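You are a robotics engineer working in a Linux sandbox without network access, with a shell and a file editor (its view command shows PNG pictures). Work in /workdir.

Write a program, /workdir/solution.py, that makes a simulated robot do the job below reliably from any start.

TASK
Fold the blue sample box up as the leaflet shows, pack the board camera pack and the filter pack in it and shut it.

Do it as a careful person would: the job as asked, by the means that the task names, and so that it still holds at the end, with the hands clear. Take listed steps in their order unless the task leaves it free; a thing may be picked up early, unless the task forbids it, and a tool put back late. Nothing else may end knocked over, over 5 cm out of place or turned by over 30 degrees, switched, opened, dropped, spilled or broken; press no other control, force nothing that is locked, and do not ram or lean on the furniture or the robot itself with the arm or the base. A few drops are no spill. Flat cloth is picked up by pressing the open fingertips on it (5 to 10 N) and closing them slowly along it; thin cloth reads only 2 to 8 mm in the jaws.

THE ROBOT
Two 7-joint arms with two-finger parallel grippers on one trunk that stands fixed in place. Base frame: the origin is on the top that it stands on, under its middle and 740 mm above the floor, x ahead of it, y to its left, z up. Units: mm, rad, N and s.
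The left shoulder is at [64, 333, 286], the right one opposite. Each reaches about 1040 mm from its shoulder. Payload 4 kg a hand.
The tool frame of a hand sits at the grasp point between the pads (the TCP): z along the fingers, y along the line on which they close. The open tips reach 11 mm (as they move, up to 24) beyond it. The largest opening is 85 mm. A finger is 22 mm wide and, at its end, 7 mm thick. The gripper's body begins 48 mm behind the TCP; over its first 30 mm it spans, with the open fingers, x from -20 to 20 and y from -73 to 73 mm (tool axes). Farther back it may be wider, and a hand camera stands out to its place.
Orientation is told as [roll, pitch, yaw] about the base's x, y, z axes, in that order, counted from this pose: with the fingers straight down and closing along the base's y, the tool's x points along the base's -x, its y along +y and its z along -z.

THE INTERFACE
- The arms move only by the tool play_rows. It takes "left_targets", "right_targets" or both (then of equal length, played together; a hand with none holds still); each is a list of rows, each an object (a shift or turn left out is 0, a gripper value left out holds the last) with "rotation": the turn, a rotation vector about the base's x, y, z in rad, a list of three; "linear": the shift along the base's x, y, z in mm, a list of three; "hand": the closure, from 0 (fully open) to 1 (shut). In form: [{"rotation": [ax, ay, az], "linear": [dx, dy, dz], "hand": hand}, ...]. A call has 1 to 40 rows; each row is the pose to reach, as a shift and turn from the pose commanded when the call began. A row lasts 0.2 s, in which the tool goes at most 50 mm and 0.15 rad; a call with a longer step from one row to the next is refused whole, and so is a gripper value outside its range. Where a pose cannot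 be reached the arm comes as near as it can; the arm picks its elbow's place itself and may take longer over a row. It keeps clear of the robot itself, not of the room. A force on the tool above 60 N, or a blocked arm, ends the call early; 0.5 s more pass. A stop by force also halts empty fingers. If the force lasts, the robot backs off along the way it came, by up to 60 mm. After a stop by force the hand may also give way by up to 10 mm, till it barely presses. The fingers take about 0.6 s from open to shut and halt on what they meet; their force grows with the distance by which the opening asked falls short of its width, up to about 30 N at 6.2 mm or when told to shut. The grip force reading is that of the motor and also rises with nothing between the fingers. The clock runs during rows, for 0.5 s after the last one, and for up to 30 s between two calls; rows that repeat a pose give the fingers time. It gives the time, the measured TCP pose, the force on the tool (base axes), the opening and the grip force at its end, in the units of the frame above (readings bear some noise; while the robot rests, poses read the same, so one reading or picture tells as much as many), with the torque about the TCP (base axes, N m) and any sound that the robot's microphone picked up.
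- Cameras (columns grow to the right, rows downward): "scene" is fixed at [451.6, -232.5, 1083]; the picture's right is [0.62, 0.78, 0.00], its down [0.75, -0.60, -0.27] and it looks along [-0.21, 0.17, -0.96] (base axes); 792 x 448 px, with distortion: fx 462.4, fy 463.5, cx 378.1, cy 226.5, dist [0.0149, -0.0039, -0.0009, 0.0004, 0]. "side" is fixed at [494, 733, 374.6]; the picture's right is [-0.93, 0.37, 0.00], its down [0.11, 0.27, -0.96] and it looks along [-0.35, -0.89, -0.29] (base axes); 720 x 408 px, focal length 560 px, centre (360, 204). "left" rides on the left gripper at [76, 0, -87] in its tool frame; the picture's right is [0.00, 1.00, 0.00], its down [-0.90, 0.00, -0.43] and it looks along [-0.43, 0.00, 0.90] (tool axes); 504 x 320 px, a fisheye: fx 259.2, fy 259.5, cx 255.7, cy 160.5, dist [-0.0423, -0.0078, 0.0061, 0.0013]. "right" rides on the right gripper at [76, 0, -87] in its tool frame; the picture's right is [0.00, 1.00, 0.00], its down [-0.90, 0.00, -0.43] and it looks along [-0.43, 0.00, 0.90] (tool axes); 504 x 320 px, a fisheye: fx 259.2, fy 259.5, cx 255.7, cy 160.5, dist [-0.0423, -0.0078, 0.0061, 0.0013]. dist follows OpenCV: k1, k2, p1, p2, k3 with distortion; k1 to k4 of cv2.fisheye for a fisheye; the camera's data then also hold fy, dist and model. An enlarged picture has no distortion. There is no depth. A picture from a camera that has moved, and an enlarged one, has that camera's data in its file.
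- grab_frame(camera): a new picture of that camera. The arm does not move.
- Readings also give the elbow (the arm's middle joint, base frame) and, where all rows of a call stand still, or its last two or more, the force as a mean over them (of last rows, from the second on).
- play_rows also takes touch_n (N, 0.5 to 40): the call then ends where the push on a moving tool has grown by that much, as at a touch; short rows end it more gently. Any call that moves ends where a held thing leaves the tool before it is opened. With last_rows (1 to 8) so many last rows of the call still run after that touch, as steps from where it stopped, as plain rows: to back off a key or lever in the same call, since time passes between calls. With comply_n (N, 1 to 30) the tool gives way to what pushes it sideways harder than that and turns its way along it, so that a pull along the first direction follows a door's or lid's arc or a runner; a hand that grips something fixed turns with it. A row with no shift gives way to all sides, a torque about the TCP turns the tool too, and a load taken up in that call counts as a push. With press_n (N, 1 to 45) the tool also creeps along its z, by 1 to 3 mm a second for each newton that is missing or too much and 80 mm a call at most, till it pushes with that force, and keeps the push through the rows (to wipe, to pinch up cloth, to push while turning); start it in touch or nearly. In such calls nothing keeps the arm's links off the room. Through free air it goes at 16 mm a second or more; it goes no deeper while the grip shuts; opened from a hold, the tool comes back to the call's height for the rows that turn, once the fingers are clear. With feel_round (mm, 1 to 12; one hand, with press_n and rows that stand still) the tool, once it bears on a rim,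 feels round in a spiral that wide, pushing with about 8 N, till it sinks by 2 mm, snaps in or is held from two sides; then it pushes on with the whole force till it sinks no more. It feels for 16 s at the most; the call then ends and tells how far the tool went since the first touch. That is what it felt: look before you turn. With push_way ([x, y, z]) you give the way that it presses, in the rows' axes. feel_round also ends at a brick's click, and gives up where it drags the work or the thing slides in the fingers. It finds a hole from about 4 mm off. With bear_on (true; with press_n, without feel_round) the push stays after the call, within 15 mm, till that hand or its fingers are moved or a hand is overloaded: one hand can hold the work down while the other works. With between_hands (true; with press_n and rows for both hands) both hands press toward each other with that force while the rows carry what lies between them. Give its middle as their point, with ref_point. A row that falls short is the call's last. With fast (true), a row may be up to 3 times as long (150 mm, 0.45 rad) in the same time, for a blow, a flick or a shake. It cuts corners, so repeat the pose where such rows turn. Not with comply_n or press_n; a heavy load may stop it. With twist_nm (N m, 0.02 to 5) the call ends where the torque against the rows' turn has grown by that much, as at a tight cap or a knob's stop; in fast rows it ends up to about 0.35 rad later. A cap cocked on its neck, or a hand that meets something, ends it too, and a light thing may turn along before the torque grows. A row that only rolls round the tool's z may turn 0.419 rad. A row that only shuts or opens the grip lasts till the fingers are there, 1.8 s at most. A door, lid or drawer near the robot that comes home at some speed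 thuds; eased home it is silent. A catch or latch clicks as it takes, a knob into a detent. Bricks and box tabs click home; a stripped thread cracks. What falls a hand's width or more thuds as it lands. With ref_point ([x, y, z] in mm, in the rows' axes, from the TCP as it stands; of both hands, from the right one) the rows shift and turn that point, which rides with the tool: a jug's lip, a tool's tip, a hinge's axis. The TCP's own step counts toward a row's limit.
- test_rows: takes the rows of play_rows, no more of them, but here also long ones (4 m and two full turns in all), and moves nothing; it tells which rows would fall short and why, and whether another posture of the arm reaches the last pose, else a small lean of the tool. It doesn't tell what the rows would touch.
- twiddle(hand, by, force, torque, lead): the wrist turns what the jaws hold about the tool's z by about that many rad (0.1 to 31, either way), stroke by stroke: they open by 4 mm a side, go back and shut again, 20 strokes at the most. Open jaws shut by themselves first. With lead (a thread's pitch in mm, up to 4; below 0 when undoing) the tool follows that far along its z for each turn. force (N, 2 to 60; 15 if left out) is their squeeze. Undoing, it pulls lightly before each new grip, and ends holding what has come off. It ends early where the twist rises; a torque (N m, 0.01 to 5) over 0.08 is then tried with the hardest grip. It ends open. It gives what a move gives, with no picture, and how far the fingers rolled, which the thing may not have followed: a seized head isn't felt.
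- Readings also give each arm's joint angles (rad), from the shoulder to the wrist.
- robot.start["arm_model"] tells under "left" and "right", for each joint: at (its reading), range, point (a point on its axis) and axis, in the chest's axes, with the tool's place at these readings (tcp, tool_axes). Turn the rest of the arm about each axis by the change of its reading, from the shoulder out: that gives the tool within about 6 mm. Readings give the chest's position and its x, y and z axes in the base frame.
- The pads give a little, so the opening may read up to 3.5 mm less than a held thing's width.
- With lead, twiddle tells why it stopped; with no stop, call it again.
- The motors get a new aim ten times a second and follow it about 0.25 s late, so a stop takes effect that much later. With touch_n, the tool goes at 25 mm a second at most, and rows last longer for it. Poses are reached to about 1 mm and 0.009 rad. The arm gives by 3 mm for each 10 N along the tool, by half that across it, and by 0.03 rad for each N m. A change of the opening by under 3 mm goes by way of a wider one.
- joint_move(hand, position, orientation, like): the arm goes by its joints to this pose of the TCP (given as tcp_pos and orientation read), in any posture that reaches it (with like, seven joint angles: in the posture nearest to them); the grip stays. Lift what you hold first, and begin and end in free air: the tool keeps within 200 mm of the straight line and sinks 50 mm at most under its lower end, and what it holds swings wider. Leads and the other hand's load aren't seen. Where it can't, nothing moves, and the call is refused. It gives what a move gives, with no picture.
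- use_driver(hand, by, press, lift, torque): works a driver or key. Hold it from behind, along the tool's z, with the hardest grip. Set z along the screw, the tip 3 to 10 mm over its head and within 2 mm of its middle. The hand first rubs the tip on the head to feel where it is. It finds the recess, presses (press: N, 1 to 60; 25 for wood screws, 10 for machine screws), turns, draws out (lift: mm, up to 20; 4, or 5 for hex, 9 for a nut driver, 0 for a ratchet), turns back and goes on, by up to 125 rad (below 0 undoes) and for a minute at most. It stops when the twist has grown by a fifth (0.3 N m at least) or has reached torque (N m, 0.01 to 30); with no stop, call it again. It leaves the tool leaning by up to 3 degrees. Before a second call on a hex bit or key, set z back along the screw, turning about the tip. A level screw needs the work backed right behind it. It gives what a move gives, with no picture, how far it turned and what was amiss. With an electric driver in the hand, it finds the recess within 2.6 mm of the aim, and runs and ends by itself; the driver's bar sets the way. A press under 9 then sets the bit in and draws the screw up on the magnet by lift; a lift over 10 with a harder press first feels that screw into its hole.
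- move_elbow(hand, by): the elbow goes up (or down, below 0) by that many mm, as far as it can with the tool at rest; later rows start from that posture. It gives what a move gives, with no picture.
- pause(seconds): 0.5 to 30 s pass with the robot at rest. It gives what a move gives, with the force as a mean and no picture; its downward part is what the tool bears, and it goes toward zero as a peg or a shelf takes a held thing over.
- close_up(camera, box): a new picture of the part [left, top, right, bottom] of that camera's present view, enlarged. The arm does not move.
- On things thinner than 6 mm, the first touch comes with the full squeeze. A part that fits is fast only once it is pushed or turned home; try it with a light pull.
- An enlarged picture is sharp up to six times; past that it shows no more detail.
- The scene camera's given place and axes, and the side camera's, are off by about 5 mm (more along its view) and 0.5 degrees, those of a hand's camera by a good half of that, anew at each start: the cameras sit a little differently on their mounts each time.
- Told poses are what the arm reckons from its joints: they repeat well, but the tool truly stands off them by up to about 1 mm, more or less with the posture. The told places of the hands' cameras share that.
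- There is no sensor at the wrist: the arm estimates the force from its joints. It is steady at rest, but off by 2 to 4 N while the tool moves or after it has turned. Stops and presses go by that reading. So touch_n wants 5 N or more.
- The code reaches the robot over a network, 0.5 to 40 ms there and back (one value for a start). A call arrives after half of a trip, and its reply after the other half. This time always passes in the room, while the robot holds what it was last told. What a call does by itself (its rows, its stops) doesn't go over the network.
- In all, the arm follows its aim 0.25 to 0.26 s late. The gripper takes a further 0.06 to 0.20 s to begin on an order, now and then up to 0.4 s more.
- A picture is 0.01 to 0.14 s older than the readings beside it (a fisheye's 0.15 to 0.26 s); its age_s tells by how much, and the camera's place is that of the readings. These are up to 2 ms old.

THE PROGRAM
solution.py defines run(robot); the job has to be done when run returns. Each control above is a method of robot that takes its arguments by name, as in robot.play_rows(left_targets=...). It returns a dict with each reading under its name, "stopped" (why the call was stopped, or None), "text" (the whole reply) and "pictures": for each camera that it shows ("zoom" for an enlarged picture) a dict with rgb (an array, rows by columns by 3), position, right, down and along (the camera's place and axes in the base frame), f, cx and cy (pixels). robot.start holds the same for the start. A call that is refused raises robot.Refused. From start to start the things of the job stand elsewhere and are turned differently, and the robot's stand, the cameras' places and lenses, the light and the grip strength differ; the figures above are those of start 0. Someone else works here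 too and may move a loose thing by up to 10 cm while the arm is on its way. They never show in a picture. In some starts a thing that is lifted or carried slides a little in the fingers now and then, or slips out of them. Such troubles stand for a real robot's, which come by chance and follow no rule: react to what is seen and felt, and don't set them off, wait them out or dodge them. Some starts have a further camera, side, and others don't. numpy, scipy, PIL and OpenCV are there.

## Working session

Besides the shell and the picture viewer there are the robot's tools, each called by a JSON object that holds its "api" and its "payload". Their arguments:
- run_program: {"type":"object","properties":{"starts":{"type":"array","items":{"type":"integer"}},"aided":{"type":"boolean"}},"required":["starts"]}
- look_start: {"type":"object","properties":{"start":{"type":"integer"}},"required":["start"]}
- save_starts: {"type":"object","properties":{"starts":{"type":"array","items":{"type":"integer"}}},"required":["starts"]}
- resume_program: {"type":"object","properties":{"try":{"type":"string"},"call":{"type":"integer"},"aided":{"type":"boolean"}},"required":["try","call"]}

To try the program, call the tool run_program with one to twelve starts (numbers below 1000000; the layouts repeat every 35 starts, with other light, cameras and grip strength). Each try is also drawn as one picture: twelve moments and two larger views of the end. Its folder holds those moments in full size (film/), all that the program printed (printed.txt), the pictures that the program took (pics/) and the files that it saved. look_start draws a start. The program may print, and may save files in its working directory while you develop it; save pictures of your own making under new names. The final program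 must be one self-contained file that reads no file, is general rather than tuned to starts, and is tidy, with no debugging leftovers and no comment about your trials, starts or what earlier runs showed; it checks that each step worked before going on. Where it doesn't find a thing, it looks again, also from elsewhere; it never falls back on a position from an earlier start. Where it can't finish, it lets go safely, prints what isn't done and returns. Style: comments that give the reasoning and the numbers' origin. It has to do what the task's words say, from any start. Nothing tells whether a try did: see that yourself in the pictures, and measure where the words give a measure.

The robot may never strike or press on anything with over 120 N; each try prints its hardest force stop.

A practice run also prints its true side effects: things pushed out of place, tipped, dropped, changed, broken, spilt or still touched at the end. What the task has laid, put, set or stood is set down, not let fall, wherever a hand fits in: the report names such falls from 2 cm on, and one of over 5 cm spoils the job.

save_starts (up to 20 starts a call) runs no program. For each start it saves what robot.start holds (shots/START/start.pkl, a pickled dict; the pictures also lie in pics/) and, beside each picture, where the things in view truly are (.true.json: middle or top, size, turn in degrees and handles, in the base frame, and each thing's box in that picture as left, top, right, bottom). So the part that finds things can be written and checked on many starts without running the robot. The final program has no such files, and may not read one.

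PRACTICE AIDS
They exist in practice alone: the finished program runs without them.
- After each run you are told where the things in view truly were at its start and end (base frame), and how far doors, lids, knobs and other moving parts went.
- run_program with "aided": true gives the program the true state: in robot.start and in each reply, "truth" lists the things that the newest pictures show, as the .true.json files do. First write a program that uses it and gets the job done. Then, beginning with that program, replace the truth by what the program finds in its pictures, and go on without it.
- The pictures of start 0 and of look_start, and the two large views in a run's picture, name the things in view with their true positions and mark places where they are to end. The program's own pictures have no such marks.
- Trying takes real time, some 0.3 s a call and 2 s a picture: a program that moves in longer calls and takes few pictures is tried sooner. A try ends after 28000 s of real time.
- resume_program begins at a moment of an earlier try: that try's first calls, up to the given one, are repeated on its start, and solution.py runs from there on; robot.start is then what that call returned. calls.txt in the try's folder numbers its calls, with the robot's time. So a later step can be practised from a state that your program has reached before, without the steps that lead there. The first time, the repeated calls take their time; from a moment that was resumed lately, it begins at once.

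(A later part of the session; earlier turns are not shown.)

```bash
cd /workdir/dev; ls; cat b.sh xb.sh; cat x71.py; ls src; cat src/5_fold.py
```

```text
a.png
al.py
al2.py
b.png
b.sh
cam.py
cand.py
dbg.py
dr.py
e1.py
e10.py
e11.py
e12.py
e13.py
e14.py
e15.py
e16.py
e17.py
e18.py
e19.py
e2.py
e20.py
e21.py
e22.py
e3.py
e4.py
e5.py
e6.py
e7.py
e8.py
e9.py
ed.py
fa.py
geo.py
ik.py
lib0.py
lv.py
m0.png
m0.txt
m1.png
m1.txt
m2.png
m61.py
m62.py
map.py
mock.py
model.py
mont.py
ov.py
p.sh
pm.py
pm2.py
pm3.py
pm4.py
pm5.py
q.sh
rs.py
rs2.py
run.sh
s.sh
solution_060.py
src
src_040
src_042
src_053
src_056
src_060
src_064
steps.py
sw.py
t.sh
t1.py
t2.py
t3.py
t4.py
t5.py
t6.py
t7.py
t71.py
tp.py
tv.py
wg.py
wg2.py
wg3.py
x1.py
x10.py
x2.py
x3.py
x4.py
x5.py
x6.py
x60.py
x7.py
x70.py
x71.py
x8.py
x9.py
x_head.py
xb.sh
xh2.py
z.py
#!/bin/bash
# b.sh [STOP] [run stage] : dev build ; b.sh final : plain build
cd /workdir/dev
if [ "$1" = final ]; then cat src/*.py > /workdir/solution.py; exit; fi
R=None; [ -n "$2" ] && R="('$2','$3')"
( cat src/*.py dbg.py; [ -f extra.py ] && cat extra.py; echo "STOP='$1';RESUME=$R" ) > /workdir/solution.py; python3 -m py_compile /workdir/solution.py
#!/bin/bash
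cd /workdir/dev; ( cat src/*.py dbg.py x_head.py $1; echo "STOP='';RESUME=None" ) > /workdir/solution.py; python3 -m py_compile /workdir/solution.py
import json
def loadview(run,name,job):
    d=json.load(open(f'/workdir/runs/{run}/pics/{name}.json'));d['rgb']=cv2.imread(f'/workdir/runs/{run}/pics/{name}.png')[...,::-1].copy()
    c=name.split('_')[1];return View(c,d,job.mounts[c])
def boot2(robot,run,guess,cal):
    p=Proxy(robot);job=Job(p)
    job.box=Place(*guess);job.locate([loadview(run,n,job) for n in('007_scene','008_left','009_right','011_left','012_right')],calibrate=True)
    job.box=Place(210,0,90);job.locate([loadview(run,n,job) for n in cal],calibrate=True)
    job.box=Place(250,0,90);job.table=(-60,320)
    job.folds={'front':88,'back':86};job.folds.update({(e,s):88 for e in EARS.values() for s in(1,-1)})
    job.arms.holds={'right':1.5};job.walls_held={'right':Y}
    def say(t):
        T=p.truth();b=T.get('blue sample box')
        print(f'[{p.n}] {t:10s}',p.state(True).split('box')[0],'box',(fm(b['centre'],1),round(b['yaw'],1),round(b['tilt'],1)) if b else '',' '.join(f"{v}={T[k]['now']:.1f}" for k,v in SHN.items() if k in T and v in('F','B','ro','rt','ri','rbe','rfe')),'clicks',job.arms.clicks)
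    return p,job,say
def run(robot):
    p,job,say=boot2(robot,'064_start744',(306,-145,93),('098_left','099_right','101_left','102_right'))
    job.measure('left');say('measured')
    job.rest('left');job.crease_side('right',1);say('creased')
    job.bend_side(1);say('bent')
    job.folds.update({("outer", 1): 45, ("rim", 1): 40, ("inner", 1): 57})
    job.roll_side(1);say('rolled');job.seat_side(1);say('seated');print(' '*3000)
1_geo.py
2_see.py
3_arms.py
4_job.py
5_fold.py
    # ---- step 2 of the leaflet: front and back wall

    def wall_push(self, crease, flat, angles, axes, length=WALL, overlap=15):
        way = [behind(crease, flat, angle, length, overlap, axes) for angle in angles]
        return [self.on_box(vec(*tips[:2], max(tips[2], 1)), axes) for tips in way]

    def lift_front_edge(self):
        """No finger gets under flat card, but a pad that bears on its edge lifts it by friction."""
        # Tilted by 3.5, the inner finger clears the card while the outer one is on the table.
        arms, axes = self.arms, rot(X, 3.5) @ tool(0)
        pad = rot(X, 3.5) @ vec(0, OPEN / 2, 0)     # from the outer pad to the jaws' middle
        outside = self.on_box(vec(45, -122, 8) + pad, axes, OPEN)
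        arms.move("left", shifted(outside, 70 * Z), outside)
        arms.touch("left", -18 * Z, "the table")
        if outside[0][2] - arms.here("left")[0][2] > 9.4:
            # The outer finger hangs past the table's edge, and the inner one has met the card.
            arms.shift("left", 3 * Z)
        if not arms.shift("left", self.box.axes @ (18 * Y), touch_n=6, speed=10):
            return                      # the edge stands off the table already
        # The edge is 7 away.  The pad gives 0.55 for each N and needs 12 N or more to hold it.
        early = max(0, 6 - self.box.local(arms.here("left")[0])[1] + self.box.local(outside[0])[1])
        arms.shift("left", self.box.axes @ ((early + 8 + min(self.retries, 2)) * Y))
        edge = self.box.local(arms.here("left")[0]) + tip_length(OPEN) * axes[:, 2] - pad
        crease = vec(45, 0, 0) + FRONT_CREASE
        arms.move("left", *[self.on_box(crease + rot(X, -angle) @ (edge - crease) + pad, axes, OPEN)
                            for angle in (11, 22, 33, 45)], speed=150)
        arms.shift("left", self.box.axes @ vec(0, -30, 0))

    def raise_front(self):
        """The right hand holds the floor down; the left ends up holding the front wall."""
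        arms, axes, crease = self.arms, tool(0), vec(62, 0, 0) + FRONT_CREASE
        self.hover("left")
        holder = tool(180, -12, -10)
        self.pin("right", (-32, 28, 5), holder, 42, self.on_box(vec(-50, 15, 90), holder))
        self.measure("left")
        self.folds["front"] = 10
        self.lift_front_edge()
        arms.move("left", self.on_box(vec(62, -128, 50), axes), self.on_box(vec(62, -128, 1), axes))
        arms.move("left", *self.wall_push(crease, -Y, range(5, 131, 9), axes), speed=90)
        arms.wait(3)
        top = crease + vec(0, -4, 85)
        arms.move("left", *self.wall_push(crease, -Y, range(120, 59, -15), axes),
                  self.on_box(top - 36 * Y, axes), self.on_box(top, axes, 60))
        arms.move("left", (*self.on_box(crease + 35 * Z, axes)[:2], 60))
        self.grasp_wall("left", Y)
        self.folds["front"] = 88

    def swung(self, angle, radius=2 * HALF_DEPTH):
        """The left hand on the front wall, with the floor swung up about the back crease."""
        crease = BACK_CREASE + 62 * X + rot(X, -angle) @ (-radius * Y)
        lean = rot(X, -min(angle, 20))  # more would bring the wrist to the mast
        return self.on_box(crease + lean @ (35 * Z), lean @ tool(0))

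    def crease_back(self):
        """Crease the back wall by swinging the floor up while the lid's side is held down."""
        arms, axes = self.arms, tool(180, 0, 8)
        self.hold(1, Place(262, 0, 90), self.raise_front)
        self.folds["back"] = 10
        # Held by the back wall at first, so that the lid's own crease stays whole and stiff.
        self.pin("right", (-70, 105, 3), axes, 15, self.on_box(vec(-70, 105, 70), axes))
        arms.move("left", *[self.swung(angle) for angle in range(5, 86, 5)], speed=80)
        arms.move("left", *[self.swung(angle) for angle in range(80, 49, -5)], speed=120)
        axes = tool(180)
        arms.shift("right", 30 * Z)
        arms.move("right", self.on_box(vec(-110, 110, 90), axes))
        # Past upright there is no room there, and the hand holds the lid's wing instead.
        self.box = Place(300, 25, 90)
        arms.move_both({"left": [self.swung(50)], "right": [self.on_box(vec(-105, 150, 70), axes)]},
                       speed=80)
        self.pin("right", (-100, 178, 3), axes, 15, self.on_box(vec(-100, 178, 50), axes))
        arms.move("left", *[self.swung(angle, 107.5) for angle in range(56, 123, 6)], speed=80)
        arms.wait(5)
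        arms.move("left", *[self.swung(angle) for angle in range(116, 73, -6)], speed=120)
        leaving = [self.on_box(tips, tool(195, 0, -12))
                   for tips in ((-125, 165, 140), (-235, -20, 150))]
        arms.move("right", self.on_box(vec(-108, 182, 60), axes), *leaving)
        # As the floor comes down the lid rises, and its end, 220 from the crease, has to
        # pass in front of the mast's foot (60 from its axis, 117 high).
        way = []
        for angle in (74, *range(70, -1, -5)):
            self.box = Place(np.interp(angle, (0, 10, 20, 30, 40), (250, 285, 312, 330, 342)), 0, 90)
            way.append(self.swung(angle))
        arms.move("left", *way, speed=100)
        self.carry("left", WALL_PLACE)
        self.folds["back"] = 60
        self.check_folds("right", 35, "the back wall", "back")

    def stand_front_wall(self):
        """The swing has opened the front crease.  A tilt of the hand sets it to over 50 again."""
        arms, crease = self.arms, vec(62, 0, 0) + FRONT_CREASE

        def push(angles):
            """The wrist keeps back from a leaflet at first, and from the mast at the end."""
            return [self.wall_push(FRONT_CREASE + 30 * X, -Y, [angle],
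                                   tool(0, 0, np.interp(angle, (50, 120), (8, -6))))[0]
                    for angle in angles]

        held = arms.here("left")
        arms.move("left", *[turned(held, self.box.world(crease), rot(self.box.axes @ X, -angle))
                            for angle in (8, 16, 24)])
        arms.wait(4)
        self.let_go("left", OPEN, 50)
        start = push([36])[0]
        arms.move("left", shifted(start, 70 * Z), shifted(start, 60 * Z), start)
        arms.move("left", *push(range(50, 131, 10)), speed=120)
        arms.move("left", *push(range(134, 159, 4)), speed=40)
        arms.wait(6)
        way = push(range(140, 69, -10))
        arms.move("left", *way, shifted(way[-1], 70 * Z), speed=120)
        self.folds["front"] = 87

    def stand_back_wall(self):
        """Push the lid over by its wing, then follow it down to the wall and press that."""
        arms = self.arms

        def push(angles, x, length, overlap=20):
            """Close to the robot the hand is turned, or the last joint would meet its stop."""
            turns = np.interp(angles, (80, 110), (-22, 0))
            crease = BACK_CREASE + x * X
            return [self.wall_push(crease, Y, [angle], tool(turn, 0, 8), length, overlap)[0]
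                    for angle, turn in zip(angles, turns)]

        def passing(*tips):
            return self.on_box(tips, tool(-22, -10))

        on_wing = partial(push, x=97, length=154)
        on_lid = partial(push, x=55, length=150)
        on_wall = partial(push, x=30, length=WALL + 4, overlap=15)
        arms.move("left", passing(125, -40, 150), passing(125, 165, 150),
                  shifted(on_wing([46])[0], self.box.axes @ vec(12, 4, 20)))
        arms.move("left", *on_wing(range(46, 119, 6)), *on_lid([122]), *on_wall([125]), speed=100)
        arms.move("left", *on_wall(range(130, 159, 4)), speed=40)
        arms.wait(6)
        arms.move("left", *on_wall([140, 125]), *on_lid([122]), *on_wing([110, 95, 78]), speed=120)
        arms.move("left", passing(130, 100, 160), passing(140, -40, 170))
        self.folds["back"] = 86

    def stand_walls(self):
        """The right hand holds its side flap down while the left folds both walls to 150."""
        axes = side_tool(-1, 0, 10, -22)
        self.hold(1, WALL_PLACE, self.raise_front)
        self.pin("right", (-195, 0, 5), axes, 30, self.on_box(vec(-195, 0, 90), axes))
        self.stand_front_wall()
        self.stand_back_wall()
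        # The side flaps have bent the ears back a little.
        self.folds.update({(ear, side): -10 for ear in EARS.values() for side in HAND})
        self.check_folds("left", 72, "the front or back wall", "front", "back")

    # ---- step 3: the ears

    def grasp_front(self, side):
        """Leaning outward, the hand leaves the middle and the other side free."""
        hand = HAND[side]
        grip = (*self.on_box(vec(side * 46, -HALF_DEPTH, 35), side_tool(side, 0, 20))[:2], 45)
        self.arms.move(hand, backed(grip, 80), backed(grip, 42))
        self.arms.reach_in(hand, grip, "the front wall")
        self.grasp_wall(hand, Y)

    def fold_ear(self, side, end):
        """end is 1 for the back wall's ear and -1 for the front wall's."""
        arms, hand = self.arms, HAND[side]

        def push(angle, shift=(0, 0, 0)):
            radius, z, *leaning = interpolate(EAR_PUSH[end], angle)
            axes = side_tool(side, *leaning)
            along = vec(side * cos(angle), -end * sin(angle), 0)
            normal = vec(side * sin(angle), end * cos(angle), 0)
            # A finger that leans over the ear meets its top edge, not its face.
            top = np.interp(radius, (36, 48), (56, 46))
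            over = max(0, normal @ axes[:, 2]) / -axes[2, 2] * (top - z)
            tips = vec(side * EAR_CREASE, end * HALF_DEPTH, z) + radius * along
            return self.on_box(tips + (finger_offset(normal, axes) + over) * normal + shift, axes)

        if end > 0:
            arms.move(hand, push(-16, (side * 60, -60, 90)), push(-16, (side * 30, 12, 0)),
                      push(-16, (0, 12, 0)))
        else:
            arms.move(hand, push(-16, (0, -8, 70)), push(-16, (0, -8, 0)))
        arms.move(hand, *[push(angle) for angle in np.linspace(-16, 150, 17)], speed=80)
        arms.wait(6)
        way = [push(angle) for angle in np.linspace(135, 70, 6)]
        arms.move(hand, *way, backed(way[-1], 80), speed=120)
        self.folds[EARS[end], side] = 88

    def nudge_back_wall(self, side):
        """Folding the ears leaves the back wall leaning back; a push on the wing rights it."""
        def straddle(y, x=115, z=131):
            return self.on_box(vec(side * x, y, z), side_tool(side, 0), OPEN)

        hand = HAND[side]
        self.arms.move(hand, straddle(-40, 130, 170), straddle(70, 125, 165), straddle(70))
        # The back finger, 42 behind the middle, takes the lid to 99.
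        self.arms.move(hand, straddle(-8), speed=80)
        self.arms.wait(1)
        self.arms.move(hand, straddle(40), straddle(40, 125, 170), straddle(-40, 130, 180), speed=120)

    def fold_ears(self, side):
        view = self.hold(-side, WORK_PLACE, lambda: self.grasp_front(-side))
        for end, ear in EARS.items():
            if not self.retries or self.fold_seen(view, (ear, side)) < 68:
                self.fold_ear(side, end)
        self.nudge_back_wall(side)
        self.check_folds(HAND[side], 68, "an ear", *[(ear, side) for ear in EARS.values()])

    # ---- steps 4 and 5: the side walls

    def crease_side(self, hand, side):
        """Tip the box onto its side flap, which afterwards stands off the table."""
        held, pivot = self.arms.here(hand), self.box.world(side * HALF_LENGTH * X)
        way = [turned(held, pivot, rot(self.box.axes @ Y, side * angle)) for angle in range(0, 46, 5)]
        self.arms.move(hand, *way[1:], speed=100)
        self.arms.wait(4)
        self.arms.move(hand, *way[-2::-1], speed=100)
        self.folds["outer", side] = 20

    def inner_finger(self, side, x, z, opening=50):
        """Jaws that stand across a side wall, with the back of the inner finger at x."""
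        tips = vec(side * (x + 7 + opening / 2), -4, z)
        return self.on_box(tips, side_tool(side, -90, 0, -14), opening)

    def bend_side(self, side):
        """The inner finger raises the flap and bends it over the ears."""
        arms, hand, finger = self.arms, HAND[side], partial(self.inner_finger, side)
        arms.move(hand, finger(235, 130), finger(235, 10))
< truncated lines 363-455 >
...pack, views, *floor)
        if not seen:
            self.rest("right")
            self.arms.move("left", (vec(x + 15, y, 260), tool(0), OPEN))
            seen = self.spot(pack, self.look("left", "scene"), *floor)
            self.hover("left")
        return seen and all(abs(self.box.local(pack.place.middle)[:2]) < (62, 32))

    def beside_box(self, pack):
        return self.box.world(vec(np.sign(self.box.local(pack.place.middle)[0]) * 190, 5, 0))[:2]

    def make_room(self, pack):
        """A pack that has slipped may lie close to a wall: slide the box away from it.

        The open hand spans 73 and the wall stands at 89, so 180 leaves about 20 between them.
        """
        x = self.box.local(pack.place.middle)[0]
        if abs(x) < 180:
            side = -1 if x > 0 else 1
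            place = Place(WORK_PLACE.middle[0], pack.place.middle[1] + side * 200, 90)
            self.hold(side, place, lambda: self.grasp_side(side, -25, 18))
            self.let_go(HAND[side])
            self.measure(*SHOULDER)

    def fetch(self, pack):
        """Take the pack by its long sides.  Returns the hand and which way round it has it."""
        for _ in range(3):
            plan = self.plan_pick(pack, [self.beside_box(pack)], [(0, 20), (2, 20)])
            if plan:
                hand, quarter = plan[:2]
                self.pick(hand, pack, quarter, 20)
                return hand, quarter
            self.put_aside(pack)
        raise Trouble(f"no hand can bring the {pack.name} to the box")

    def lay_in(self, pack, x, tilt):
        """Carry the pack low to the box, over its side wall and down onto its floor."""
        arms, (hand, quarter) = self.arms, self.fetch(pack)

        def holding(middle, z):
            place = Place(*middle[:2], self.box.yaw - 90 - 90 * quarter)
            return *self.pack_grip(pack, place, quarter, 20, z)[:2], None

        beside = Place(*self.beside_box(pack), self.box.yaw - 90 - 90 * quarter)
        arms.move(hand, *self.carrying_way(hand, pack, beside, quarter, 20), speed=150)
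        if arms.is_swung_round(hand):
            raise Trouble(f"the {hand} arm would meet a joint's stop over the box")
        lifted = holding(beside.middle, RIM + 12)
        lower_edge = self.box.world(vec(x + np.sign(tilt) * pack.WIDTH / 2, 0, HALF_CARD))
        down = turned(holding(self.box.world(vec(x, 5, 0)), HALF_CARD), lower_edge,
                      rot(self.box.axes @ Y, tilt))
        try:
            arms.move(hand, lifted, shifted(down, (RIM + 10) * Z), speed=150)
            # A pack that has slid in the fingers stands sooner; higher up it has met a wall.
            if arms.move(hand, down, touch_n=10) and arms.here(hand)[0][2] - down[0][2] > 22:
                raise Trouble(f"the {pack.name} met the box")
        except Trouble:
            if hand in arms.holds:      # back over the wall, to where it can be set down
                arms.shift(hand, (lifted[0][2] - arms.here(hand)[0][2]) * Z)
                arms.move(hand, lifted, holding(beside.middle, LOW))
            raise
        arms.set_jaws(hand, arms.opening(hand) + 6)
        arms.move(hand, backed(arms.here(hand), 110))

    def finger_in_box(self, pack, side, x, z):
        """Beyond 32 from the middle the links would meet a rim, so there the hand leans inward."""
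        lean = np.clip(np.degrees(np.arctan2(x - 32, RIM - z)), 0, 18)
        y = np.clip(self.box.local(pack.place.middle)[1], -10, 10)
        return self.on_box(vec(side * max(x, -32), y, z), side_tool(side, -90, -lean, -20))

    def push_out(self, pack, side, inner, outer):
        """Shut fingers, 12 thick at the height of the pack's top, push its outer edge to 66."""
        arms, hand = self.arms, HAND[side]
        start, end, clear = (self.finger_in_box(pack, side, x, 11)
                             for x in np.minimum(inner + vec(-17, 54 - outer, 49 - outer), 32))
        self.rest(HAND[-side])
        arms.move(hand, backed(start, 110), backed(start, 25))
        arms.reach_in(hand, start, "the " + pack.name)
        arms.move(hand, end, end, clear, speed=40)
        arms.move(hand, backed(clear, 110))

    def draw_in(self, pack, side, inner, outer):
        """A pack by the wall would stop the wing.  Shut fingers press on its top and draw it in."""
        arms, hand = self.arms, HAND[side]
        start = self.finger_in_box(pack, side, inner + 15, pack.height + 15)
        self.press_rim(-side)           # or the box would come along
        arms.move(hand, shifted(start, 90 * Z), start)
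        arms.touch(hand, -18 * Z, "the " + pack.name)
        arms.wipe(hand, self.box.axes @ (side * (64 - outer) * X), 6, 20)
        arms.shift(hand, 90 * Z)
        self.let_go(HAND[-side])

    def settle(self, pack, least):
        """See that the pack's outer edge lies between least and 71.  Returns its side of the box."""
        for _ in range(3):
            if not self.is_packed(pack, self.measure(*SHOULDER)):
                raise Trouble(f"the {pack.name} is not in the box")
            x, turn = self.box.local(pack.place.middle)[0], pack.place.yaw - self.box.yaw
            half = (pack.length * abs(cos(turn)) + pack.WIDTH * abs(sin(turn))) / 2
            side = 1 if x > 0 else -1
            if least <= abs(x) + half <= 71:
                return side
            slide = self.push_out if abs(x) + half < least else self.draw_in
            slide(pack, side, abs(x) - half, abs(x) + half)
        raise Trouble(f"the {pack.name} did not slide into its place")

    def pack_in(self, pack):
        for hand in list(self.arms.holds):
            self.let_go(hand)
        views, taken = self.measure(*SHOULDER), self.side_taken
        if not (self.retries and self.is_packed(pack, views)):
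            self.seek(pack, views)
            self.make_room(pack)
            self.lay_in(pack, -32 * taken if taken else 12, 12 * taken)
        self.side_taken = self.settle(pack, 0 if taken else 60)

    # ---- step 6: wings and tuck

    def fold_wing(self, side):
        """A whole crease is stiffer than the lid's hold, so the jaws break it; a push does the rest."""
        arms, hand = self.arms, HAND[side]

        def grip(angle, up=0, opening=None):
            turn = rot(Z, -side * angle)
            tips = vec(side * WING_CREASE, 56, 118 + up) + turn @ (side * 38 * X)
            return *self.on_box(tips, turn @ side_tool(side, 0))[:2], opening

        def push(angle, shift=(0, 0, 0)):
            radius, z, *leaning = interpolate(WING_PUSH, angle)
            axes = side_tool(side, *leaning)
            # The back wall has 4 degrees of play either way, and the push takes it up.
            lid = rot(X, np.interp(angle, (70, 110), (1, -7)))
            along = lid @ vec(side * cos(angle), -sin(angle), 0)
            normal = lid @ vec(side * sin(angle), cos(angle), 0)
            tips = BACK_CREASE + side * WING_CREASE * X + lid @ ((WALL + z) * Z) + radius * along
            return self.on_box(tips + finger_offset(normal, axes) * normal + shift, axes)

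        view = self.hold(-side, Place(265, -side * 40, 90), lambda: self.grasp_side(-side, -25, 18))
        if not self.retries or self.fold_seen(view, ("wing", side)) < 20:
            arms.move(hand, grip(0, 120, 45), grip(0))
            arms.grasp(hand, 1.5, 6, "a wing")
            arms.move(hand, *[grip(angle) for angle in (*range(10, 101, 10), 100, 100, 100, 100)])
            arms.move(hand, *[grip(angle) for angle in range(90, 49, -10)])
            self.let_go(hand, distance=60)
        arms.move(hand, push(20, (side * 15, 0, 60)), push(20))
        arms.move(hand, *[push(angle) for angle in np.linspace(30, 158, 14)], speed=70)
        arms.wait(6)
        way = [push(angle) for angle in np.linspace(143, 70, 6)]
        arms.move(hand, *way, backed(way[-1], 60), speed=120)
        self.folds["wing", side] = 92
        self.check_folds(hand, 78, "a wing", ("wing", side))

    def crease_tuck(self):
        """The jaws break the tuck's crease; tilting farther would take the wrist too far out."""
        arms = self.arms

        def grip(angle, reach=24, opening=None):
            turn = rot(X, angle - 4)
            tips = tuck_crease(94, 86) - 50 * X + turn @ (reach * Z)
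            return *self.on_box(tips, turn @ tool(180))[:2], opening

        self.hold(1, Place(250, 40, 90), lambda: self.grasp_side(1, -25, 18))
        arms.move("right", self.on_box(vec(-170, 0, 260), tool(180), 60), grip(0, 85), grip(0))
        arms.grasp("right", 1.5, 6, "the tuck")
        arms.move("right", *[grip(angle) for angle in range(8, 65, 8)])
        arms.wait(4)
        arms.move("right", *[grip(angle) for angle in (56, 48, 40)])
        self.let_go("right", distance=65)
        self.folds["tuck"] = 36
        self.carry("left", Place(265, 40, 90))

    # ---- step 7: shutting the lid

    def press_rim(self, side):
        """Two fingertips on the rim's outer half hold the box and leave the wing room to enter."""
        hand, axes = HAND[side], side_tool(side, 0, 21)
        seat = self.on_box(vec(side * 93, -18, RIM + 8), axes, 44)
        self.arms.move(hand, self.on_box(vec(side * 135, -60, 130), side_tool(side, -45, 10, -10), 44),
                       shifted(seat, self.box.axes @ vec(side * 30, 0, 50)), seat)
        self.arms.touch(hand, -18 * Z, "the rim")
        self.arms.press(hand, 17, self.box.axes @ vec(-side * .19, 0, -1))

    def steer_tuck(self):
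        """The open jaws sit astride the corner of lid and tuck and steer the tuck in."""
        arms, x, upright, jaws = self.arms, -35 * X, tool(180), 39

        def on_tuck(tuck):
            """Short of square it is the outer edge of the finger's end, 7 thick, that bears."""
            edge = 7 * (tuck < 90)
            pad = tuck_crease(89) + rot(X, tuck) @ vec(0, HALF_CARD, 41 + edge) + edge * Y
            return self.on_box(pad + x + jaws / 2 * Y, upright, jaws)

        def on_corner(rise, tuck, lean, opening=jaws, depth=None):
            tips, axes = astride(rise, tuck, lean, opening, depth)
            return self.on_box(tips + x, axes, opening)

        if "lid" not in self.folds:
            # The front finger folds the tuck down while the lid is still upright and stiff.  It
            # must not slide toward the tuck's end, or its friction would pull the lid along.
            start = shifted(on_tuck(35), self.box.axes @ (42 * Y))
            arms.move("right", shifted(on_tuck(35), 55 * Z), shifted(start, 40 * Z), start)
            arms.move("right", *[on_tuck(tuck) for tuck in np.linspace(35, 118, 10)], speed=50)
            arms.wait(3)
            self.folds.update(lid=45, tuck=60)
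            states = np.linspace((86, 118, 0), (42, 118, 16), 10)
        else:
            # The lid has sprung half open again: the back finger takes it, then the jaws narrow.
            way = [on_corner(rise, 55, lean, OPEN, depth)
                   for rise, lean, depth in np.linspace((80, 0, 20), (44, -10, 9), 5)]
            arms.move("right", shifted(way[0], 75 * Z), way[0])
            arms.move("right", *way[1:], *[on_corner(44, 55, -10, opening, 9)
                                           for opening in np.linspace(80, jaws, 9)], speed=50)
            states = np.linspace((44, 62, -9), (42, 118, 16), 8)
        # Folded by 118, the tuck's end passes inside the front wall.
        states = np.vstack([states, np.linspace((38, 118, 20), (23, 112, 30), 4)])
        arms.move("right", *[on_corner(*state) for state in states], speed=40)

    def press_lid(self):
        """The back finger takes the lid home.  Returns the height at which it came to rest."""
        arms = self.arms

        def on_lid(rise, lean=0):
            tips = tuck_crease(rise, 90) + rot(X, -rise) @ vec(-35, 28, HALF_CARD)
            return self.on_box(tips + rot(X, lean) @ (-22 * Y), rot(X, lean) @ tool(180), 44)

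        arms.move("right", on_lid(22, 15), on_lid(20), speed=40)
        arms.move("right", *[on_lid(rise) for rise in (14, 8, 3, -3)], touch_n=14)
        arms.wait(5)
        height = arms.pose("right")[0][2] - tip_length(44)
        arms.shift("right", 60 * Z)
        return height

    def shut_lid(self):
        if "left" in self.arms.holds:
            self.let_go("left", distance=60)
        else:
            self.measure(*SHOULDER)
        self.press_rim(1)
        self.measure("right")
        self.steer_tuck()
        if self.press_lid() > RIM + 1:
            raise Trouble("the lid met something on its way down")
        self.let_go("left")
        self.folds.update(lid=89, tuck=89)
        views = self.measure(*SHOULDER)
        self.folds["lid"] = min(lid_angle(views, self.box), 89)
        if self.folds["lid"] < 85:
            raise Trouble("the lid did not stay shut")
        self.rest(*SHOULDER)

    # ---- the whole job

    def raise_flat_front(self):
        self.square_up()
        self.raise_front()

    def steps(self):
        """What is to be done, in the leaflet's order: (words, method, arguments)."""
        camera_pack, filter_pack = self.packs
        return [("finding the blank and the packs", self.survey, ()),
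                ("making room for the folding", self.clear_table, ()),
                ("raising the front wall", self.raise_flat_front, ()),
                ("creasing the back wall", self.crease_back, ()),
                ("standing both walls up", self.stand_walls, ()),
                ("folding in the first two ears", self.fold_ears, (-1,)),
                ("folding in the other two ears", self.fold_ears, (1,)),
                ("rolling in the first side wall", self.fold_side, (1,)),
                ("rolling in the other side wall", self.fold_side, (-1,)),
                ("packing the board camera pack", self.pack_in, (camera_pack,)),
                ("packing the filter pack", self.pack_in, (filter_pack,)),
                ("folding the lid's first wing", self.fold_wing, (1,)),
                ("folding its other wing", self.fold_wing, (-1,)),
                ("creasing its tuck", self.crease_tuck, ()),
                ("shutting the lid", self.shut_lid, ())]

    def see_through(self, method, arguments):
        """Every step can begin anew from free hands and a fresh look.  Returns whether it worked.

        A ValueError comes from a fit on pictures that show too little.
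        """
        for self.retries in range(6):
            try:
                method(*arguments)
                return True
            except (Trouble, self.robot.Refused, ValueError) as trouble:
                print("Setback:", trouble)
                self.back_off()
        return False


def run(robot):
    job = Job(robot)
    steps = job.steps()
    for number, (_, method, arguments) in enumerate(steps):
        if not job.see_through(method, arguments):
            print("Not done:", "; ".join(words for words, _, _ in steps[number:]))
            return
    print("The box is folded, packed and shut.")
```

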